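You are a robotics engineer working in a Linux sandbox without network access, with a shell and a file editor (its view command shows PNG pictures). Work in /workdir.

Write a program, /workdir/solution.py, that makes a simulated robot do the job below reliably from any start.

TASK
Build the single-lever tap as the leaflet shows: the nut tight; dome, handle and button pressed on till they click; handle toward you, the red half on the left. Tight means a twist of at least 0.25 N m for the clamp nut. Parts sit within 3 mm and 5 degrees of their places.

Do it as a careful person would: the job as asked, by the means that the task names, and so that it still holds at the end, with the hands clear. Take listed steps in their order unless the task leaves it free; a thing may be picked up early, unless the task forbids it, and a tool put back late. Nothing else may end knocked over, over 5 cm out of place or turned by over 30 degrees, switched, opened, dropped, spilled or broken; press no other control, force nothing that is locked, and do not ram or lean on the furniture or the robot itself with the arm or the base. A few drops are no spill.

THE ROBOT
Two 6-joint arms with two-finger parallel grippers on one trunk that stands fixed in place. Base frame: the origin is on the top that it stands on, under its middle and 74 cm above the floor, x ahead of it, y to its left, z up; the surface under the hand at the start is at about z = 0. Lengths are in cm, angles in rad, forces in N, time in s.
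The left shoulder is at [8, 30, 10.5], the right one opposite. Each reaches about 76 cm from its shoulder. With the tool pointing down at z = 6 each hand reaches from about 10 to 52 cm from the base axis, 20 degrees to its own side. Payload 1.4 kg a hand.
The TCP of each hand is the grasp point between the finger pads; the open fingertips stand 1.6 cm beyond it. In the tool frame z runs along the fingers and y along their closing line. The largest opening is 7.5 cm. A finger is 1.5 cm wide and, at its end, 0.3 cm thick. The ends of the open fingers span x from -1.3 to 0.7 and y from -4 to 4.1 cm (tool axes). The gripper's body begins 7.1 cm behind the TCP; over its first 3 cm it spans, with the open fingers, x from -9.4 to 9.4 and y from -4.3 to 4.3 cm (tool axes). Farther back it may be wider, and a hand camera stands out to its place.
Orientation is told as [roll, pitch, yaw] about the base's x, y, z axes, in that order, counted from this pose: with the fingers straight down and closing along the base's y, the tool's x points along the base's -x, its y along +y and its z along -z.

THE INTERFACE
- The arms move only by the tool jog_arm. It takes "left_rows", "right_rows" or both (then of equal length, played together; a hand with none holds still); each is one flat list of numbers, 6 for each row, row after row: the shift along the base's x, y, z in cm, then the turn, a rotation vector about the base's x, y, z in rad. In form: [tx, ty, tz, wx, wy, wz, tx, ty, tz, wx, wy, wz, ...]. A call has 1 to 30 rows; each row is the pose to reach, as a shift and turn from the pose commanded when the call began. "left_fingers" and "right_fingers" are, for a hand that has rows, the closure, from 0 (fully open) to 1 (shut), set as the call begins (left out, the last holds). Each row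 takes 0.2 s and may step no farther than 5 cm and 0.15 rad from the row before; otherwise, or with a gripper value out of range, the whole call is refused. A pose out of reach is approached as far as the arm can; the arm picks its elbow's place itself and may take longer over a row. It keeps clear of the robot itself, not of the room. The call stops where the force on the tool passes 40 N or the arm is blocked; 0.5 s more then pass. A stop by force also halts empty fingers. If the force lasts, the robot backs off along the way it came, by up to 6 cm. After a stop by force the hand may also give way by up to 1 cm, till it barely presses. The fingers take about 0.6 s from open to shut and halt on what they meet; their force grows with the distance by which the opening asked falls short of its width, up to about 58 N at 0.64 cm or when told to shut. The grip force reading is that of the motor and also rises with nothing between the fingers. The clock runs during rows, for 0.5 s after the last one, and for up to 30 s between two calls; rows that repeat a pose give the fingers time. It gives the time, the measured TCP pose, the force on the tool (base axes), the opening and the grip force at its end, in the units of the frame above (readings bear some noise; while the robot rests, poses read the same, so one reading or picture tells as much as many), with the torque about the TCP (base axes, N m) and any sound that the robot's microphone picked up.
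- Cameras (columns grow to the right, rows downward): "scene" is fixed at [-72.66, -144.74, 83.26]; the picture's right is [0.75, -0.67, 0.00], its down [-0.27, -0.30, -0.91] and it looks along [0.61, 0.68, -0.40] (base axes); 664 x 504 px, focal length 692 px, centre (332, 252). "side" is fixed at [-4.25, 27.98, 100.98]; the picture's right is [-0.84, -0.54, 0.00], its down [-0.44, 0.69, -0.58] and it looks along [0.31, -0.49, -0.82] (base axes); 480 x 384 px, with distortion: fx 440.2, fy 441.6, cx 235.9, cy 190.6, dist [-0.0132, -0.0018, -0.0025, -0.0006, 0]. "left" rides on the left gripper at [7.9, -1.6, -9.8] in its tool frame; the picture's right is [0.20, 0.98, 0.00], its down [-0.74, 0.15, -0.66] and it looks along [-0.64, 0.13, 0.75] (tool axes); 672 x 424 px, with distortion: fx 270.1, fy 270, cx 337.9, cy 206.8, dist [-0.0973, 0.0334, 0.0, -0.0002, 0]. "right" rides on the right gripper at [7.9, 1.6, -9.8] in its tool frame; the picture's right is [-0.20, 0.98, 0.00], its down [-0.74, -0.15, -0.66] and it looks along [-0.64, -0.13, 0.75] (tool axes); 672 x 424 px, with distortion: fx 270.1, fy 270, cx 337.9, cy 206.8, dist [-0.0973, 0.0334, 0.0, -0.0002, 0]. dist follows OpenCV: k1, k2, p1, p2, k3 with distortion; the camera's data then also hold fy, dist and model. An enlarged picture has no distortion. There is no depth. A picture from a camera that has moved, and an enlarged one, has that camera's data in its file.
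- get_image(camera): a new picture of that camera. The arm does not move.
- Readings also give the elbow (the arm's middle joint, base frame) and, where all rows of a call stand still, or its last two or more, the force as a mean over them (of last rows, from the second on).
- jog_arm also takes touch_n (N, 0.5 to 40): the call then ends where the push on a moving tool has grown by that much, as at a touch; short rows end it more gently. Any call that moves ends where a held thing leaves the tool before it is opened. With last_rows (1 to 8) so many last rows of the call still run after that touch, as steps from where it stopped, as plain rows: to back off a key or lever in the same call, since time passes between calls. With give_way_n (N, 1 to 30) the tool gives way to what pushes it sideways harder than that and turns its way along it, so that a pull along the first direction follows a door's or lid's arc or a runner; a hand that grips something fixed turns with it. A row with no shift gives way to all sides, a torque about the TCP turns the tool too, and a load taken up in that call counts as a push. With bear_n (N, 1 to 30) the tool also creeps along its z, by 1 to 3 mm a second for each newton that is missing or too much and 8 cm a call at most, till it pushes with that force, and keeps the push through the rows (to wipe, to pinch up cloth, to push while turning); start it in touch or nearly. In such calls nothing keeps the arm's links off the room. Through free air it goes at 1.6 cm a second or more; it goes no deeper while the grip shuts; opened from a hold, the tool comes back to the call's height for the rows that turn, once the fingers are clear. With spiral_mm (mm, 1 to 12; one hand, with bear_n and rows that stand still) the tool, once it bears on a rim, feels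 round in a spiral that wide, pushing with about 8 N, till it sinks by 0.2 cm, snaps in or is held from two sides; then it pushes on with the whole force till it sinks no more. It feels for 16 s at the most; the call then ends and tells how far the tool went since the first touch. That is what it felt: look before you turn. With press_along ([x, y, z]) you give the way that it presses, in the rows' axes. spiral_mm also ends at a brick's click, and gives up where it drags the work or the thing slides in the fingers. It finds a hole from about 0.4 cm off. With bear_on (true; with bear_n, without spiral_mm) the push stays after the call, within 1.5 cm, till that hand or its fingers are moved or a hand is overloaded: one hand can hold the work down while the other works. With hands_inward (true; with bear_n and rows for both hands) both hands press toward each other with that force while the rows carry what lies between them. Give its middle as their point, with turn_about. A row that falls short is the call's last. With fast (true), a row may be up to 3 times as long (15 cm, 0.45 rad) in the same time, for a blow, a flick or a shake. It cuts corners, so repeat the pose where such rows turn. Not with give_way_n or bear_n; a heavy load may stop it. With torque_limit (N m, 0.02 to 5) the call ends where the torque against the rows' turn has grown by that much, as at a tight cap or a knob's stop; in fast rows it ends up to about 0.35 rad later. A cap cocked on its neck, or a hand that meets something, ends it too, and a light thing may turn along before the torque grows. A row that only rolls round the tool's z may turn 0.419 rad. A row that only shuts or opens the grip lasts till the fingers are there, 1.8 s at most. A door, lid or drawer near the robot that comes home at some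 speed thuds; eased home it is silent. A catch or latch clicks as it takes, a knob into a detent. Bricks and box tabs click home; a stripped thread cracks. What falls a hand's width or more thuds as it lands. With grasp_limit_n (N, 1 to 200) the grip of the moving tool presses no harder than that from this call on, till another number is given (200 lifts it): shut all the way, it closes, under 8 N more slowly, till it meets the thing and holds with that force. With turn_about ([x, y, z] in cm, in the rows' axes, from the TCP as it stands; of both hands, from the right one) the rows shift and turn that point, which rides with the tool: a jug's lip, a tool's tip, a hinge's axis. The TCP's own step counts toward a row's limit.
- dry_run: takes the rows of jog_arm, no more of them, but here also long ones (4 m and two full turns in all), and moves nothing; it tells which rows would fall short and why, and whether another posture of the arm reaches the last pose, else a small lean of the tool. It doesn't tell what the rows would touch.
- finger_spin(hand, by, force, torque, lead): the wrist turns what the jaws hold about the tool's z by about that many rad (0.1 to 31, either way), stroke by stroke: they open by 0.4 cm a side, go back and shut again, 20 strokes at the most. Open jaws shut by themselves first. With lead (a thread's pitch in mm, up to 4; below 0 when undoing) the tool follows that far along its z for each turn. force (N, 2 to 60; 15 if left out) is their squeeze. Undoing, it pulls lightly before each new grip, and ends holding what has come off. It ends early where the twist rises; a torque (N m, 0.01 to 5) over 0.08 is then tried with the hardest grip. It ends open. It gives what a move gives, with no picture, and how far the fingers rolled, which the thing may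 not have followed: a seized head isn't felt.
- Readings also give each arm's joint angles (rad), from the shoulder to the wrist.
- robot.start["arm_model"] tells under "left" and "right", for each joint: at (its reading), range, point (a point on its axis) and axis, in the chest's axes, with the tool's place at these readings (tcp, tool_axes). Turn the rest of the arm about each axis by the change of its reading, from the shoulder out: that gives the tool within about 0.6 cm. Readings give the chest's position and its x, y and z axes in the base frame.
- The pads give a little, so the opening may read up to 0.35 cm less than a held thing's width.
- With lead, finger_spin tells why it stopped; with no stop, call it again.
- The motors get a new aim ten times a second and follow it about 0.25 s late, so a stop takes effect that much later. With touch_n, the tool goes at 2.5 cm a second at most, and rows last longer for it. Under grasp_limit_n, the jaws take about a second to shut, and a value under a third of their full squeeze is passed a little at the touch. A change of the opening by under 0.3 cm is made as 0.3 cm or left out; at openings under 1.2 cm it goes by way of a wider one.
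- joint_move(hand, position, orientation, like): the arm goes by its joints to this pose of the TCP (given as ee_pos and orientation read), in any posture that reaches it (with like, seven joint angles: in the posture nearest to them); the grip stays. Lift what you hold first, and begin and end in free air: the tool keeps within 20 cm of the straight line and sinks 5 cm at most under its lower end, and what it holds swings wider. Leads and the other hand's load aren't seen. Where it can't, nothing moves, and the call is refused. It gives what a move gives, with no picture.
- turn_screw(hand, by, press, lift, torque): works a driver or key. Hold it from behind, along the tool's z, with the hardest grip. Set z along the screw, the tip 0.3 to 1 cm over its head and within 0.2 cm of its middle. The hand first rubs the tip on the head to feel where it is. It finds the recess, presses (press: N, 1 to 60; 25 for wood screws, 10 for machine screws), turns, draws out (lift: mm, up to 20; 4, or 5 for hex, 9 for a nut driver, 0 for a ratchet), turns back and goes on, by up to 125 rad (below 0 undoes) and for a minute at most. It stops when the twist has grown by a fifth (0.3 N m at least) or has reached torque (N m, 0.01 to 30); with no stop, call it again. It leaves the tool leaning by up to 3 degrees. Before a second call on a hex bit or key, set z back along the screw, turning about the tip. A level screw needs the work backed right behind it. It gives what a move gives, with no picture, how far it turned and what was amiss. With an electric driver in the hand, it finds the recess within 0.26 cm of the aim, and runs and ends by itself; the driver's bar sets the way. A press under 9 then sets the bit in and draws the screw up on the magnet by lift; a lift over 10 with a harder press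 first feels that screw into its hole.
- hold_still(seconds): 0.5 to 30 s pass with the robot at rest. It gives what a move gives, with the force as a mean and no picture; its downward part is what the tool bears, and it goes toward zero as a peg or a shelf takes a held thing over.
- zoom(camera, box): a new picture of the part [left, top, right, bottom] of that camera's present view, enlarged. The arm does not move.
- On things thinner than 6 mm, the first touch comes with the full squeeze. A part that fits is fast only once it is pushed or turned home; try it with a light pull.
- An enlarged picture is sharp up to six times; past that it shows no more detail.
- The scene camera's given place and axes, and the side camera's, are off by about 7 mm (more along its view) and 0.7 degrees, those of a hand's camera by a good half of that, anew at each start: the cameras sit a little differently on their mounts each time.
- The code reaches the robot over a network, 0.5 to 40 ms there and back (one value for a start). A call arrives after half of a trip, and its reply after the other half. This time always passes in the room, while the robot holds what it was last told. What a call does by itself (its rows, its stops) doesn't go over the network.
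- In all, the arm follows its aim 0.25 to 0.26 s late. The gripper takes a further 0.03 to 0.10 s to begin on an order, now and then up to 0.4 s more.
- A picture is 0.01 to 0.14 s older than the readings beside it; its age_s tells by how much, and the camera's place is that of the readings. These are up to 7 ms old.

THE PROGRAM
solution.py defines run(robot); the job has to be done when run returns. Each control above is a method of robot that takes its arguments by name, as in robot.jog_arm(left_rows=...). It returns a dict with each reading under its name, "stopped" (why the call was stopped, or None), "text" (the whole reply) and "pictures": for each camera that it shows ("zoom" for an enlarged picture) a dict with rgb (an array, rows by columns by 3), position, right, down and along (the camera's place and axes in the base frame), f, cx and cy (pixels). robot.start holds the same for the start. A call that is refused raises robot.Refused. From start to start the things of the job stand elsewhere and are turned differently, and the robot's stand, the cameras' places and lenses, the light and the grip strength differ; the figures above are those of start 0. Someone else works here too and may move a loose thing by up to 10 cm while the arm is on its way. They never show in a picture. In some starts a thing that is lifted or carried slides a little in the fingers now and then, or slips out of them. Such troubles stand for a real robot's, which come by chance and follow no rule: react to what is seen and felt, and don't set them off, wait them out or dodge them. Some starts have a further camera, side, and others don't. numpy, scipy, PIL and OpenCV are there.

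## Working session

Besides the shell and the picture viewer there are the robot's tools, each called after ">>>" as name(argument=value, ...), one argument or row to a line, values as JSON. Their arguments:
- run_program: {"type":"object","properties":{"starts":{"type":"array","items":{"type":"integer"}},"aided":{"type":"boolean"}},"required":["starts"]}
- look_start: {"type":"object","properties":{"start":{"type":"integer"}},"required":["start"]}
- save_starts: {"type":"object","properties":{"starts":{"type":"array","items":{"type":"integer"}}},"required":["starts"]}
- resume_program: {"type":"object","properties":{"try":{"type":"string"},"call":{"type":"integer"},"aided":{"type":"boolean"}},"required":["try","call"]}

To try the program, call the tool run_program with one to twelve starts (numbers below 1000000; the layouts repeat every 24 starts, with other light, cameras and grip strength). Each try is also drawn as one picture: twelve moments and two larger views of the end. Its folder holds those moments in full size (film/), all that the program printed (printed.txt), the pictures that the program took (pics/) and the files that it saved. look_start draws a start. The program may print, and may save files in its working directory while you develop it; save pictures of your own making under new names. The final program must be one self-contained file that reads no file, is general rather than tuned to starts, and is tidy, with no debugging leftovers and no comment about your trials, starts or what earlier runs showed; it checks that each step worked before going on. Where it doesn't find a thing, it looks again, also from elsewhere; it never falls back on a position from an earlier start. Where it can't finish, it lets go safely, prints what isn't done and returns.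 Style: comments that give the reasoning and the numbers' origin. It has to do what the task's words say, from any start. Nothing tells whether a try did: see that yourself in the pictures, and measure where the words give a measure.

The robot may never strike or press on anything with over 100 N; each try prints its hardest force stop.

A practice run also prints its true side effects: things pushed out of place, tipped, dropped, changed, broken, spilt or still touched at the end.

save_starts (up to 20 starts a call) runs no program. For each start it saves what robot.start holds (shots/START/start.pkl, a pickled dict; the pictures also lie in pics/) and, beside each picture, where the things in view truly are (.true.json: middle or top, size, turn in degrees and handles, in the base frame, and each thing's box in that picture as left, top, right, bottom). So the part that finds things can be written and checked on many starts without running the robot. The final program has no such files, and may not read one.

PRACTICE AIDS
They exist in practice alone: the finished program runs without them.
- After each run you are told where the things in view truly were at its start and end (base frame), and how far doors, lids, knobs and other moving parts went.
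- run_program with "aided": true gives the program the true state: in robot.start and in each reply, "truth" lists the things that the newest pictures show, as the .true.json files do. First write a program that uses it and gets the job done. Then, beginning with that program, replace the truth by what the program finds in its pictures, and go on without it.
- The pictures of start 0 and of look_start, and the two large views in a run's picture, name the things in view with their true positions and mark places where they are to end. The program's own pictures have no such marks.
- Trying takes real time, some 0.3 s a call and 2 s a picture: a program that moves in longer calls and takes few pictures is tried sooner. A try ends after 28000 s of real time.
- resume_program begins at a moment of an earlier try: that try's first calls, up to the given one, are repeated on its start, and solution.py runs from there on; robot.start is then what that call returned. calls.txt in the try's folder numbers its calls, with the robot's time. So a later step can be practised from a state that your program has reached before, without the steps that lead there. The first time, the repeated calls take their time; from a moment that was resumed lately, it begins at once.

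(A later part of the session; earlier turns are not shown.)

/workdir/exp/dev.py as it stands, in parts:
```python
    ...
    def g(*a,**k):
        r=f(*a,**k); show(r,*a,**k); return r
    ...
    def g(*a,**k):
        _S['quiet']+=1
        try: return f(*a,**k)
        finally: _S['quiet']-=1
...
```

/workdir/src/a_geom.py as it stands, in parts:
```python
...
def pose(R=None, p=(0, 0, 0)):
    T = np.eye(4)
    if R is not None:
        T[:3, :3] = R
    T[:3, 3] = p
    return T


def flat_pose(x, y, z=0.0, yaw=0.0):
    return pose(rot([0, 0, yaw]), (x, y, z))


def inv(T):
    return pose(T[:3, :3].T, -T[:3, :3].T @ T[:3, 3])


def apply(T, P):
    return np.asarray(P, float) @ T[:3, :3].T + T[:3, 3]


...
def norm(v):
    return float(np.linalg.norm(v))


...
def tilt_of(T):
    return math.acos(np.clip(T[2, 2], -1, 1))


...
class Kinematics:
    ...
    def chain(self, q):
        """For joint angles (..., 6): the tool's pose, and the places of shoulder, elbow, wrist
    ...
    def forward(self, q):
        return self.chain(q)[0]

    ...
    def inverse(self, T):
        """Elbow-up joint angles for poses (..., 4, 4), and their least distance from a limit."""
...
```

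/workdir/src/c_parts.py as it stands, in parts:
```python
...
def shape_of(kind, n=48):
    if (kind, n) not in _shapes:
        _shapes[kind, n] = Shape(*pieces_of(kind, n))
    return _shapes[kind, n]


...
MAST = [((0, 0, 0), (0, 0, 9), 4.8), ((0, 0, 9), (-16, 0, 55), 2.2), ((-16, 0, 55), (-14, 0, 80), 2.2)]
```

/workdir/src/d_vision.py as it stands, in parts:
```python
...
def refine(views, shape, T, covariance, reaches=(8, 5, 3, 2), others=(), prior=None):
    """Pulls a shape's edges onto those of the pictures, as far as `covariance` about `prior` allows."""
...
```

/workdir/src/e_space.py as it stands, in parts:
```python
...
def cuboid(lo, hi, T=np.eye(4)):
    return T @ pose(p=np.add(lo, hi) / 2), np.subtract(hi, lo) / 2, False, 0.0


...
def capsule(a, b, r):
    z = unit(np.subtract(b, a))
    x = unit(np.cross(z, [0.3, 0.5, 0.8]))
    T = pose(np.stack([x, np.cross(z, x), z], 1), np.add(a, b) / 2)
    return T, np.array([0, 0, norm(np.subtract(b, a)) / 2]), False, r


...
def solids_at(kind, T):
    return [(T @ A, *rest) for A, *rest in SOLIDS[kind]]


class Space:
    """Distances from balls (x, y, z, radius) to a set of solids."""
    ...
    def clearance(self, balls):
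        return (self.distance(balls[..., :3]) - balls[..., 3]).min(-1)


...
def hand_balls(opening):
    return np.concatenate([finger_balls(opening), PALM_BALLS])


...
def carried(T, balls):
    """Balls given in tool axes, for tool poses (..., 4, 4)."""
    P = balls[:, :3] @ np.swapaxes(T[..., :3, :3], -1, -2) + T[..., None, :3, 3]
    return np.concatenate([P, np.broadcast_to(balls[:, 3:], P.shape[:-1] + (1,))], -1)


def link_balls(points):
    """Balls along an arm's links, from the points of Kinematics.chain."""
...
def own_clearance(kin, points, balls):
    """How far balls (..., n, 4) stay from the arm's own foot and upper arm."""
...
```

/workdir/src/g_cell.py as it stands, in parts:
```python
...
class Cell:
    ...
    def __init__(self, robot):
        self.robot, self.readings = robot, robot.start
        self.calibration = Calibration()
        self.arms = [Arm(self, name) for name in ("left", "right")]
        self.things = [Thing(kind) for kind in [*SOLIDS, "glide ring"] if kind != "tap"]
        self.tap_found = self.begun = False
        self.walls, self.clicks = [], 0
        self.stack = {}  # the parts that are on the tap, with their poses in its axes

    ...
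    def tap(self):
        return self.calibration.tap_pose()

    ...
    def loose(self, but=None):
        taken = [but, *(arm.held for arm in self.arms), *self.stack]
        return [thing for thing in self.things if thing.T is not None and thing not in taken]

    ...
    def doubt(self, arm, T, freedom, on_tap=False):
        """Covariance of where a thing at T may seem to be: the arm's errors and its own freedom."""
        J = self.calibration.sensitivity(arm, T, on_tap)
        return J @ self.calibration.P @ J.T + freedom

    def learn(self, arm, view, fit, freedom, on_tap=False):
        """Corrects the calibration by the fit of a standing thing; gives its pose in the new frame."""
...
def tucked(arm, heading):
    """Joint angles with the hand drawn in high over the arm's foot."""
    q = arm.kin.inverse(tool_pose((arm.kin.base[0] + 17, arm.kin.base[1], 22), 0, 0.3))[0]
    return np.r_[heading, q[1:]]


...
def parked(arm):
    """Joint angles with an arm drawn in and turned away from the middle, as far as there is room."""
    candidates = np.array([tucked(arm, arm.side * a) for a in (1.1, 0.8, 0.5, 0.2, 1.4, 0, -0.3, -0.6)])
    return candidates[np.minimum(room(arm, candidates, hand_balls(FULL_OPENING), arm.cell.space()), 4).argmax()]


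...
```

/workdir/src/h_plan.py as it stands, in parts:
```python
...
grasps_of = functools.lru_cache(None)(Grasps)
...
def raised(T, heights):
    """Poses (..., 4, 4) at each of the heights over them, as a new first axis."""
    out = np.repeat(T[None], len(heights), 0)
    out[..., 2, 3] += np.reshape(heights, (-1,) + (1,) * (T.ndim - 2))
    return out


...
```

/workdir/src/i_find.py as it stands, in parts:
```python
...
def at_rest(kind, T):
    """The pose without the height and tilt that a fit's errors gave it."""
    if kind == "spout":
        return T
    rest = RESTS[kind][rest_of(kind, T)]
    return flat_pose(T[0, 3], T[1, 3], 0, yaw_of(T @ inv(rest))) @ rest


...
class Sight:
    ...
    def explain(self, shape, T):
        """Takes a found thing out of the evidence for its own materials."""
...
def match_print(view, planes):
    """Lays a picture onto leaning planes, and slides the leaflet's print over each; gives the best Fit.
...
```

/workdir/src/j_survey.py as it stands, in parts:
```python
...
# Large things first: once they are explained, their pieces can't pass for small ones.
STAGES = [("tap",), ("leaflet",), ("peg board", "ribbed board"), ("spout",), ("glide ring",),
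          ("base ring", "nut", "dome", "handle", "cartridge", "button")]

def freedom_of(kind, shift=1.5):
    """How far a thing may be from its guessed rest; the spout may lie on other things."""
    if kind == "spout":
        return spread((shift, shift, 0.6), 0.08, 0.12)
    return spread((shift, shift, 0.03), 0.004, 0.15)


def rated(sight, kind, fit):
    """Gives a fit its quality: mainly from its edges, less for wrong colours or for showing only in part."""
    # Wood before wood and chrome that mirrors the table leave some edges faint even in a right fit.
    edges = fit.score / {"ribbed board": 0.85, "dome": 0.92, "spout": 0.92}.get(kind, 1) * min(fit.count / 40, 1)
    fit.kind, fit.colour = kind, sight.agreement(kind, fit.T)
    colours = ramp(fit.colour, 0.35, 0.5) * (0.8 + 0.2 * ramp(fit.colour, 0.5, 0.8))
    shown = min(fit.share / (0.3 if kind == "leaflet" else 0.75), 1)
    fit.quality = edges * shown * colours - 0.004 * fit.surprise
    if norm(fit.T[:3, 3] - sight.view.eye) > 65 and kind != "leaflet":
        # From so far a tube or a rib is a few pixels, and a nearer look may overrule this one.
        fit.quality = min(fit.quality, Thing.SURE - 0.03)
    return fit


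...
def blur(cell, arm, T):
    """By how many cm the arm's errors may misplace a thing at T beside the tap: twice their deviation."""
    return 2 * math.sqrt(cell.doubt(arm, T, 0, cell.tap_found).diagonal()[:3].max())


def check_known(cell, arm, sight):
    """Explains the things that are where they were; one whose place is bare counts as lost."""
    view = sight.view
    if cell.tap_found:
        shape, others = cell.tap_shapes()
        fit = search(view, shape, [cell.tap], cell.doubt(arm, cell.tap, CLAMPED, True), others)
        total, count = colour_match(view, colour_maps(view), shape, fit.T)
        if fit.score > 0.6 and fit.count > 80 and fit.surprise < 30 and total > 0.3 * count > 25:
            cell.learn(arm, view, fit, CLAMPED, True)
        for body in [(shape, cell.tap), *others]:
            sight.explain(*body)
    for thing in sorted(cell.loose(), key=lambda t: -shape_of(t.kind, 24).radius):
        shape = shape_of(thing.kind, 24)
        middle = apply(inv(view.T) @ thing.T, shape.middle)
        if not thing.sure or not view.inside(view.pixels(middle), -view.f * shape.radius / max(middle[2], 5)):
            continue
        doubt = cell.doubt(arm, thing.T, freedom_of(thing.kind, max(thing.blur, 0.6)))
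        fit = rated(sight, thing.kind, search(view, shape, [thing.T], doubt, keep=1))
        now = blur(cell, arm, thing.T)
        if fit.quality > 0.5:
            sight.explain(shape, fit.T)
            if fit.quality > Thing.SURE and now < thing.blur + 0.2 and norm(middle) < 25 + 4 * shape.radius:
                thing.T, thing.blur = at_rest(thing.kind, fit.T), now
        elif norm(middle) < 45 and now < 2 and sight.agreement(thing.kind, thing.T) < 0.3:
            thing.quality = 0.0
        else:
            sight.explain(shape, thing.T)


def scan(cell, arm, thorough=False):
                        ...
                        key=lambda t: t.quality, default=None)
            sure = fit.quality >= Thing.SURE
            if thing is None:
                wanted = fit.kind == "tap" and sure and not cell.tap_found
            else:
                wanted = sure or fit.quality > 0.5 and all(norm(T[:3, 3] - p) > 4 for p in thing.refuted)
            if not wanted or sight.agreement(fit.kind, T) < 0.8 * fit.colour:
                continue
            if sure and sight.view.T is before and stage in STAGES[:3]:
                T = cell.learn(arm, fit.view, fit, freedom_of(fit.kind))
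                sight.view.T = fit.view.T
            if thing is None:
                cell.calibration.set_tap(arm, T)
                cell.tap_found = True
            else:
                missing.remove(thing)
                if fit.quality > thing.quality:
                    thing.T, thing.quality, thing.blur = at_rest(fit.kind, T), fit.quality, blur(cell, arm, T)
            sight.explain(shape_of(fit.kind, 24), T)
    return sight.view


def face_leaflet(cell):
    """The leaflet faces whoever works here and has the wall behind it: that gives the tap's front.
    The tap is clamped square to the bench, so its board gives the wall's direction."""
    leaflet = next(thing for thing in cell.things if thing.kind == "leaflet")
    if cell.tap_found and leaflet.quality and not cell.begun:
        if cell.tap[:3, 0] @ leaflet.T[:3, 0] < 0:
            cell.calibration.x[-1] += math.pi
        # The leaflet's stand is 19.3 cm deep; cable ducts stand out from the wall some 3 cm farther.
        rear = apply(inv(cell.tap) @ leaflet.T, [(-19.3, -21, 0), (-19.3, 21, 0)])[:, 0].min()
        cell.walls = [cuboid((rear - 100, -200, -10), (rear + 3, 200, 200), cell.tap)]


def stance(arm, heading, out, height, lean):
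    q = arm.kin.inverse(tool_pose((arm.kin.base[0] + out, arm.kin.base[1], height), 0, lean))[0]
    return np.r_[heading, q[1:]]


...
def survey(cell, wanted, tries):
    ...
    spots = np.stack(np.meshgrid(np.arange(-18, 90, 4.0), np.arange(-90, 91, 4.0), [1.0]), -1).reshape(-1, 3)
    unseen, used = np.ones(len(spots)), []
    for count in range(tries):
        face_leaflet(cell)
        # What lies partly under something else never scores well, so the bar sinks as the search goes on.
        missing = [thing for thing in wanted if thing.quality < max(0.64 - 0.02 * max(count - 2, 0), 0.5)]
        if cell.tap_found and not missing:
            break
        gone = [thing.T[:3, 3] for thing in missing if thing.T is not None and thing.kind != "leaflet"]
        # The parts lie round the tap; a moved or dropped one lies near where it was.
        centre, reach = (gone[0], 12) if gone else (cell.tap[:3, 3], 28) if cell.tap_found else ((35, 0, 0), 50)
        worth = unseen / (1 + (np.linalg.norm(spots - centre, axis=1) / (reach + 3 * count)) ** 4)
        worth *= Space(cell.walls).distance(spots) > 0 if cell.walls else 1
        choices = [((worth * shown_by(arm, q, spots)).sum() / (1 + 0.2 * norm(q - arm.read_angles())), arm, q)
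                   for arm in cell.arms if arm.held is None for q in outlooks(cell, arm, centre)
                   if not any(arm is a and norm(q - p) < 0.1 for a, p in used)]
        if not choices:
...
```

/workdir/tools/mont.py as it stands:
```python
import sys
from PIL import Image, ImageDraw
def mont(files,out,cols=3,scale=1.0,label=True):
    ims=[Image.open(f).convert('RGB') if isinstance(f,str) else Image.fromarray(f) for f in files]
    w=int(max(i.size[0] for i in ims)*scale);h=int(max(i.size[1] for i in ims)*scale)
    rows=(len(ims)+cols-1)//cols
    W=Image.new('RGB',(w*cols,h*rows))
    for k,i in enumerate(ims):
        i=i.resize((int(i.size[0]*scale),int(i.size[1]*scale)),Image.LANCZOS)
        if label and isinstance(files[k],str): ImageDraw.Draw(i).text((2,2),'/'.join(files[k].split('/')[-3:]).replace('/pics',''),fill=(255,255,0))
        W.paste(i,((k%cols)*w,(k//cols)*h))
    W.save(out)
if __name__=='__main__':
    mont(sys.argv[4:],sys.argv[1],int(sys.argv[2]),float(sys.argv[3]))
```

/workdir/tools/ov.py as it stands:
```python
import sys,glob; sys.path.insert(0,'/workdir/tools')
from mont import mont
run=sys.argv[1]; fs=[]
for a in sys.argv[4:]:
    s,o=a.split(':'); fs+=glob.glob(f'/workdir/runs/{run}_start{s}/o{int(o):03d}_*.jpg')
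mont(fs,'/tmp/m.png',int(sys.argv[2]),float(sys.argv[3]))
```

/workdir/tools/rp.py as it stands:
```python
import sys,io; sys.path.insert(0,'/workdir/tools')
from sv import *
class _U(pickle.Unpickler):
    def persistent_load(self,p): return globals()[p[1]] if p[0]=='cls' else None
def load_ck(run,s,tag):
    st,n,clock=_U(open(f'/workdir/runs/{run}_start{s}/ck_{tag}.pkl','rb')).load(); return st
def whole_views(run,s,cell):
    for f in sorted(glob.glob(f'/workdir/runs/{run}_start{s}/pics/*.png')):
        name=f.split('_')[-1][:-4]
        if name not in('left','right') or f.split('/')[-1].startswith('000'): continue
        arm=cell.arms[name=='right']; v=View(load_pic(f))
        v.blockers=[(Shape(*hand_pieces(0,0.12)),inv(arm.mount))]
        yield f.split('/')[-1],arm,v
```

```bash
cd /workdir; python - <<'EOF'
p='src/j_survey.py'; s=open(p).read()
s=s.replace('''STAGES = [("tap",), ("leaflet",), ("peg board", "ribbed board"), ("spout",), ("glide ring",),
''','''STAGES = [("tap",), ("peg board", "ribbed board"), ("spout",), ("glide ring",),
''')
s=s.replace('''    shown = min(fit.share / (0.3 if kind == "leaflet" else 0.75), 1)
    fit.quality = edges * shown * colours - 0.004 * fit.surprise
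    if norm(fit.T[:3, 3] - sight.view.eye) > 65 and kind != "leaflet":
''','''    fit.quality = edges * min(fit.share / 0.75, 1) * colours - 0.004 * fit.surprise
    if norm(fit.T[:3, 3] - sight.view.eye) > 65:
''')
a=s.index('def face_leaflet'); b=s.index('def stance')
s=s[:a]+s[b:]
s=s.replace('''def check_known(cell, arm, sight):''','''def read_leaflet(cell, arm, sight):
    """The leaflet stands behind the tap and faces whoever works here: that gives the tap's front.
    The wall is behind the leaflet, and the tap's board is clamped square to it."""
    leaflet, view, shape = cell.leaflet, sight.view, shape_of("leaflet", 24)
    if not leaflet.sure or blur(cell, arm, leaflet.T) < leaflet.blur - 0.3:
        planes = [cell.tap @ flat_pose(0, 0, 0, side + turn) @ pose(p=(-back, 0, 0))
                  for side in (0, math.pi)[:2 - leaflet.sure] for turn in np.arange(-4, 5) * 0.05
                  for back in np.arange(8, 44, 1.5)]
        match = match_print(view, planes)
        standing, freedom = at_rest("leaflet", match.T), freedom_of("leaflet", 3)
        fit = refine([view], shape, match.T, cell.doubt(arm, standing, freedom), (8, 6, 4, 3, 2), prior=standing)
        # The print alone matches by 0.5 to 0.9, anything else by less than 0.45 and without the edges.
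        if match.score + 0.2 * fit.score > 0.58 + 0.2 * leaflet.sure:
            leaflet.T = at_rest("leaflet", cell.learn(arm, view, fit, freedom) if fit.score > 0.7 else fit.T)
            leaflet.quality, leaflet.blur = 1.0, blur(cell, arm, leaflet.T) + 2 * (1 - fit.score)
            cell.calibration.x[-1] += math.pi * (cell.tap[:3, 0] @ leaflet.T[:3, 0] < 0)
            # Its stand is 19.3 cm deep; cable ducts stand out from the wall some 3 cm farther.
            rear = apply(inv(cell.tap) @ leaflet.T, [(-19.3, -21, 0), (-19.3, 21, 0)])[:, 0].min()
            cell.walls = [cuboid((rear - 100, -200, -10), (rear + 3, 200, 200), cell.tap)]
    if leaflet.sure:
        sight.explain(shape, leaflet.T)


def check_known(cell, arm, sight):''')
s=s.replace('''    for thing in sorted(cell.loose(), key=lambda t: -shape_of(t.kind, 24).radius):''','''        read_leaflet(cell, arm, sight)
    for thing in sorted(cell.loose(cell.leaflet), key=lambda t: -shape_of(t.kind, 24).radius):''')
s=s.replace("stage in STAGES[:3]","stage in STAGES[:2]")
s=s.replace('''            sight.explain(shape_of(fit.kind, 24), T)
    return sight.view''','''            sight.explain(shape_of(fit.kind, 24), T)
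            if thing is None:
                read_leaflet(cell, arm, sight)
    return sight.view''')
s=s.replace("        face_leaflet(cell)\n","").replace("    face_leaflet(cell)\n","")
s=s.replace(' if thing.T is not None and thing.kind != "leaflet"]',' if thing.T is not None]')
open(p,'w').write(s)
p='src/g_cell.py'; s=open(p).read()
s=s.replace('''        self.tap_found = self.begun = False
''','''        self.leaflet = next(thing for thing in self.things if thing.kind == "leaflet")
        self.tap_found = False
''')
open(p,'w').write(s)
EOF
grep -h "dome\b\|SCAN" runs/018_start20/out.txt | cut -c1-170; grep -h "spout" runs/018_start17/out.txt | grep -v SCAN| cut -c1-170
```

```text
[11 6s]    offers dome ['0.62/0.65 off 26']
[12 6s]    fit dome score 0.35 n 368 surprise 1 [-0.01 -0.03 -0.05 -0.   -0.11  1.62] col 0.67 share 0.90 EX q 0.35 range 31 off 26.1 yaw 43 o9
[14 6s] SCAN left [ 0.   -0.4   1.74  1.51  1.57 -0.  ] missing ['spout', 'cartridge', 'nut', 'dome', 'peg board'] o12
[15 6s] SCAN right [ 0.01 -0.4   1.74  1.5   1.57 -0.  ] missing ['spout', 'cartridge', 'nut', 'dome', 'peg board'] o13
[21 12s]    offers dome ['0.56/0.84 off 80', '0.45/0.75 off 77']
[22 12s]    fit dome score 0.32 n 298 surprise 0 [-0.   -0.    0.02  0.01 -0.02  0.09] col 0.84 share 1.00 EX q 0.35 range 73 off 80.0 yaw 44 o18
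[23 12s]    fit dome score 0.27 n 301 surprise 9 [ 3.44  2.61  0.25  0.12 -0.24  0.85] col 0.67 share 1.00 EX q 0.23 range 73 off 80.9 yaw 44 o19
[23 12s] SCAN left [ 0.29 -0.41  1.77  1.49  1.57  0.  ] missing ['spout', 'dome', 'peg board'] o20
[27 17s] SCAN left [ 0.6  -0.24  1.83  1.53  1.57  0.  ] missing ['dome', 'peg board'] o23
[29 21s] SCAN left [ 0.01 -0.24  1.83  1.53  1.57 -0.  ] missing ['dome', 'peg board'] o24
[31 25s] SCAN right [ 1.19 -0.24  1.83  1.53  1.57 -0.01] missing ['dome', 'peg board'] o25
[33 28s] SCAN left [-0.3  -0.23  1.83  1.53  1.57  0.  ] missing ['dome', 'peg board'] o26
[35 30s] SCAN right [ 1.2  -0.41  1.78  1.49  1.57  0.  ] missing ['dome', 'peg board'] o27
[37 33s] SCAN left [-0.9  -0.24  1.84  1.53  1.57 -0.  ] missing ['dome', 'peg board'] o28
[39 35s] SCAN right [ 1.5  -0.24  1.83  1.53  1.57  0.  ] missing ['dome', 'peg board'] o29
[42 38s] SCAN left [-0.6  -0.41  1.78  1.49  1.57  0.  ] missing ['dome'] o31
[44 42s] SCAN right [ 2.4  -0.24  1.84  1.53  1.57  0.  ] missing ['dome'] o32
[46 44s] SCAN left [-1.2  -0.24  1.83  1.53  1.57 -0.  ] missing ['dome'] o33
[48 46s] SCAN right [ 2.4  -0.41  1.77  1.49  1.57  0.  ] missing ['dome'] o34
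[7 5s]    offers spout ['0.92/0.81 off 1', '0.55/0.67 off 1']
[8 5s]    fit spout score 0.69 n 284 surprise 1 [ 1.1   0.25 -0.35  0.48 -1.76  1.36] col 0.84 share 0.87 EX q 0.75 range 39 off 1.8 yaw 5 o5
[9 5s]    fit spout score 0.68 n 267 surprise 5 [ 1.61  0.37  0.08  1.6  -8.76  2.77] col 0.70 share 0.85 EX q 0.67 range 38 off 0.4 yaw 3 o6
[39 39s] RESULT cpu 12 tap [37.51 19.63  2.37] walls [(136, -152)] base  1.2/-159 glide 1.1/134 spout 3.6/6 cartr 1.3/0 nut 1.1/-66 dome 1.0/-85 handl 1.2/-0 butto 1.1/-0
```

```bash
cd /workdir; python tools/ov.py 018 3 0.7 20:28 20:33 20:29 20:27 17:5 17:6
```

```text
(no output)
```

View /tmp/m.png

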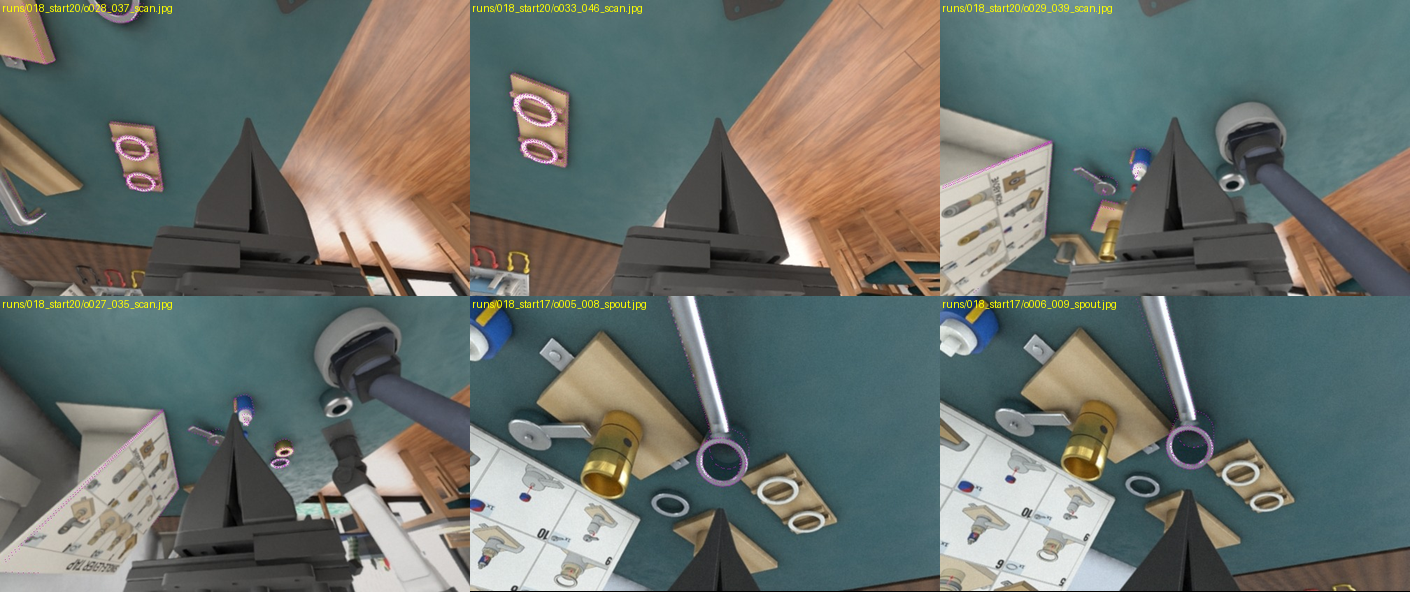

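```bash
cd /workdir; cat > /tmp/t14.py <<'EOF'
import sys; sys.path.insert(0,'/workdir/tools')
from rp import *
cell=load_ck('018',20,'survey')['cell']
for a in cell.arms: print(a.name,a.side,a.kin.sign,a.kin.limits[0],a.kin.forward(tucked(a,1.))[:3,3],a.kin.forward(parked(a))[:3,3])
EOF
python /tmp/t14.py; grep -n "side" src/g_cell.py src/j_survey.py src/h_plan.py | grep -v outside | grep "arm.side"
```

```text
left 1 -1.0 [-2.583  3.019] [15.188 15.687 22.   ] [13.714 14.841 22.   ]
right -1 1.0 [-2.583  3.019] [ 15.185 -15.705  22.   ] [ 22.241 -24.986  22.   ]
src/g_cell.py:198:    candidates = np.array([tucked(arm, arm.side * a) for a in (1.1, 0.8, 0.5, 0.2, 1.4, 0, -0.3, -0.6)])
src/j_survey.py:182:    headings = -arm.side * np.arange(-2.1 if cell.walls else 0, 2.5, 0.3)
```

```bash
cd /workdir; python - <<'EOF'
p='src/j_survey.py'; s=open(p).read()
s=s.replace("headings = -arm.side * np.arange(-2.1 if cell.walls else 0, 2.5, 0.3)","headings = np.arange(-2.1 if cell.walls else 0, 2.5, 0.3)")
open(p,'w').write(s)
p='src/g_cell.py'; s=open(p).read()
s=s.replace("tucked(arm, arm.side * a) for a in (1.1, 0.8, 0.5, 0.2, 1.4, 0, -0.3, -0.6)","tucked(arm, a) for a in (-1.1, -0.8, -0.5, -0.2, -1.4, 0, 0.3, 0.6)")
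s=s.replace('''"""Joint angles with the hand drawn in high over the arm's foot."""''','''"""Joint angles with the hand drawn in high over the arm's foot; the heading counts toward the other arm."""''')
open(p,'w').write(s)
EOF
cat > /tmp/t9.py <<'EOF'
import sys; sys.path.insert(0,'/workdir/tools')
from rp import *
def why(cell,kind,idx=0,spare=1.8):
    th=[t for t in cell.loose() if t.kind==kind][idx]; g=grasps_of(kind); print('==',kind,th.T[:3,3],th.T[2,:3],'tap',cell.tap[:2,3])
    for arm in cell.arms:
        T=th.T@g.G; q,m=arm.kin.inverse(raised(T,(0,1.5,5))); ok=(m.min(0)>.06)&(T[:,2,2]<-.4)
        print(arm.name,'r',round(norm(th.T[:2,3]-arm.kin.base)),'ik ok',ok.sum(),'best margin',m.min(0).max().round(2))
        if not ok.any(): continue
        names=[(k,Space(solids_at(k,A))) for k,A in cell.standing()]+[('wall',Space(cell.walls))]*len(cell.walls)+[('mast',Space([capsule(a,b,r+1.5) for a,b,r in MAST]))]
        rows=[]
        for i in np.flatnonzero(ok):
            Tq,pts=arm.kin.chain(q[:,i]); hb=carried(Tq,hand_balls(min(g.width[i]+spare,7.5))); lb=link_balls(pts)
            c={k:round(float(sp.clearance(hb).min()),2) for k,sp in names}|{k+'/L':round(float(sp.clearance(lb).min()),2) for k,sp in names}
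            c['table']=round(float((hb[...,2]-hb[...,3]).min()+.25),2); c['own']=round(float(own_clearance(arm.kin,pts,hb).min()),2)
            w=sorted(c.items(),key=lambda kv:kv[1])[:2]; rows.append((w[0][1],int(i),int(g.style[i]),g.G[i][:3,3].round(1).tolist(),round(tilt_of(-T[i]),2),w,round(float(m[:,i].min()),2)))
        for r in sorted(rows,reverse=True)[:3]: print('   ',r)
if __name__=='__main__':
    for s in (0,4,5,8,12,14,15):
        print(s,end=' '); why(load_ck('018',s,'survey')['cell'],'spout',spare=1.0)
EOF
python /tmp/t9.py
```

```text
0 == spout [43.268 21.31   2.44 ] [-0.119 -0.993 -0.006] tap [ 36.933 -25.367]
left r 38 ik ok 1 best margin 0.09
    (-0.23, 171, -1, [4.9, -0.7, 3.3], 0.69, [('spout', -0.23), ('table', 0.5)], 0.09)
right r 63 ik ok 0 best margin -1.83
4 == spout [31.68  35.211  2.125] [-0.17  -0.985  0.025] tap [36.077 19.615]
left r 26 ik ok 11 best margin 0.76
    (-0.71, 171, -1, [4.9, -0.7, 3.3], 0.63, [('base ring', -0.71), ('spout', -0.23)], 0.71)
    (-0.72, 154, -1, [5.1, -0.7, 3.7], 0.67, [('base ring', -0.72), ('spout', -0.21)], 0.22)
    (-0.74, 170, -1, [5.1, -0.8, 3.5], 0.49, [('base ring', -0.74), ('spout', 0.09)], 0.33)
right r 70 ik ok 0 best margin -3.11
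5 == spout [63.06  30.923  2.482] [-0.053  0.999  0.006] tap [36.987 -5.801]
left r 57 ik ok 0 best margin 0.06
right r 83 ik ok 0 best margin -5.03
8 == spout [74.625 26.715  2.447] [ 0.006 -1.    -0.005] tap [37.366 19.659]
left r 69 ik ok 11 best margin 1.13
    (-0.13, 175, -1, [5.9, -0.7, 3.8], 0.8, [('peg board', -0.13), ('spout', -0.1)], 0.39)
    (-0.4, 159, -1, [5.8, -0.6, 3.9], 0.94, [('spout', -0.4), ('leaflet', -0.22)], 0.63)
    (-0.59, 215, -1, [13.2, -0.6, 7.6], 0.94, [('peg board', -0.59), ('spout', -0.4)], 1.13)
right r 89 ik ok 0 best margin -0.85
12 == spout [42.587 30.102  2.511] [-0.019  0.97  -0.244] tap [35.479 19.606]
left r 37 ik ok 13 best margin 0.64
    (-0.37, 166, -1, [5.6, 0.8, 3.7], 0.88, [('spout', -0.37), ('table', 0.13)], 0.63)
    (-0.41, 167, -1, [5.9, 0.7, 3.8], 1.04, [('spout', -0.41), ('table', 0.11)], 0.29)
    (-0.66, 165, -1, [5.3, 0.8, 3.6], 0.79, [('spout', -0.66), ('table', 0.19)], 0.61)
right r 70 ik ok 0 best margin -1.47
14 == spout [50.172 27.619  3.486] [ 0.02   0.999 -0.038] tap [ 32.023 -10.557]
left r 44 ik ok 21 best margin 0.95
    (-0.05, 221, -1, [12.7, 0.8, 7.3], 0.61, [('spout', -0.05), ('peg board', 0.8)], 0.63)
    (-0.12, 222, -1, [13.0, 0.8, 7.4], 0.67, [('spout', -0.12), ('peg board', 0.71)], 0.67)
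    (-0.12, 220, -1, [12.5, 0.8, 7.1], 0.67, [('spout', -0.12), ('peg board', 0.71)], 0.24)
right r 73 ik ok 0 best margin -1.2
15 == spout [41.474 39.026  1.634] [-0.045 -0.998  0.038] tap [ 35.361 -15.384]
left r 37 ik ok 0 best margin -0.17
right r 78 ik ok 0 best margin -2.97
```

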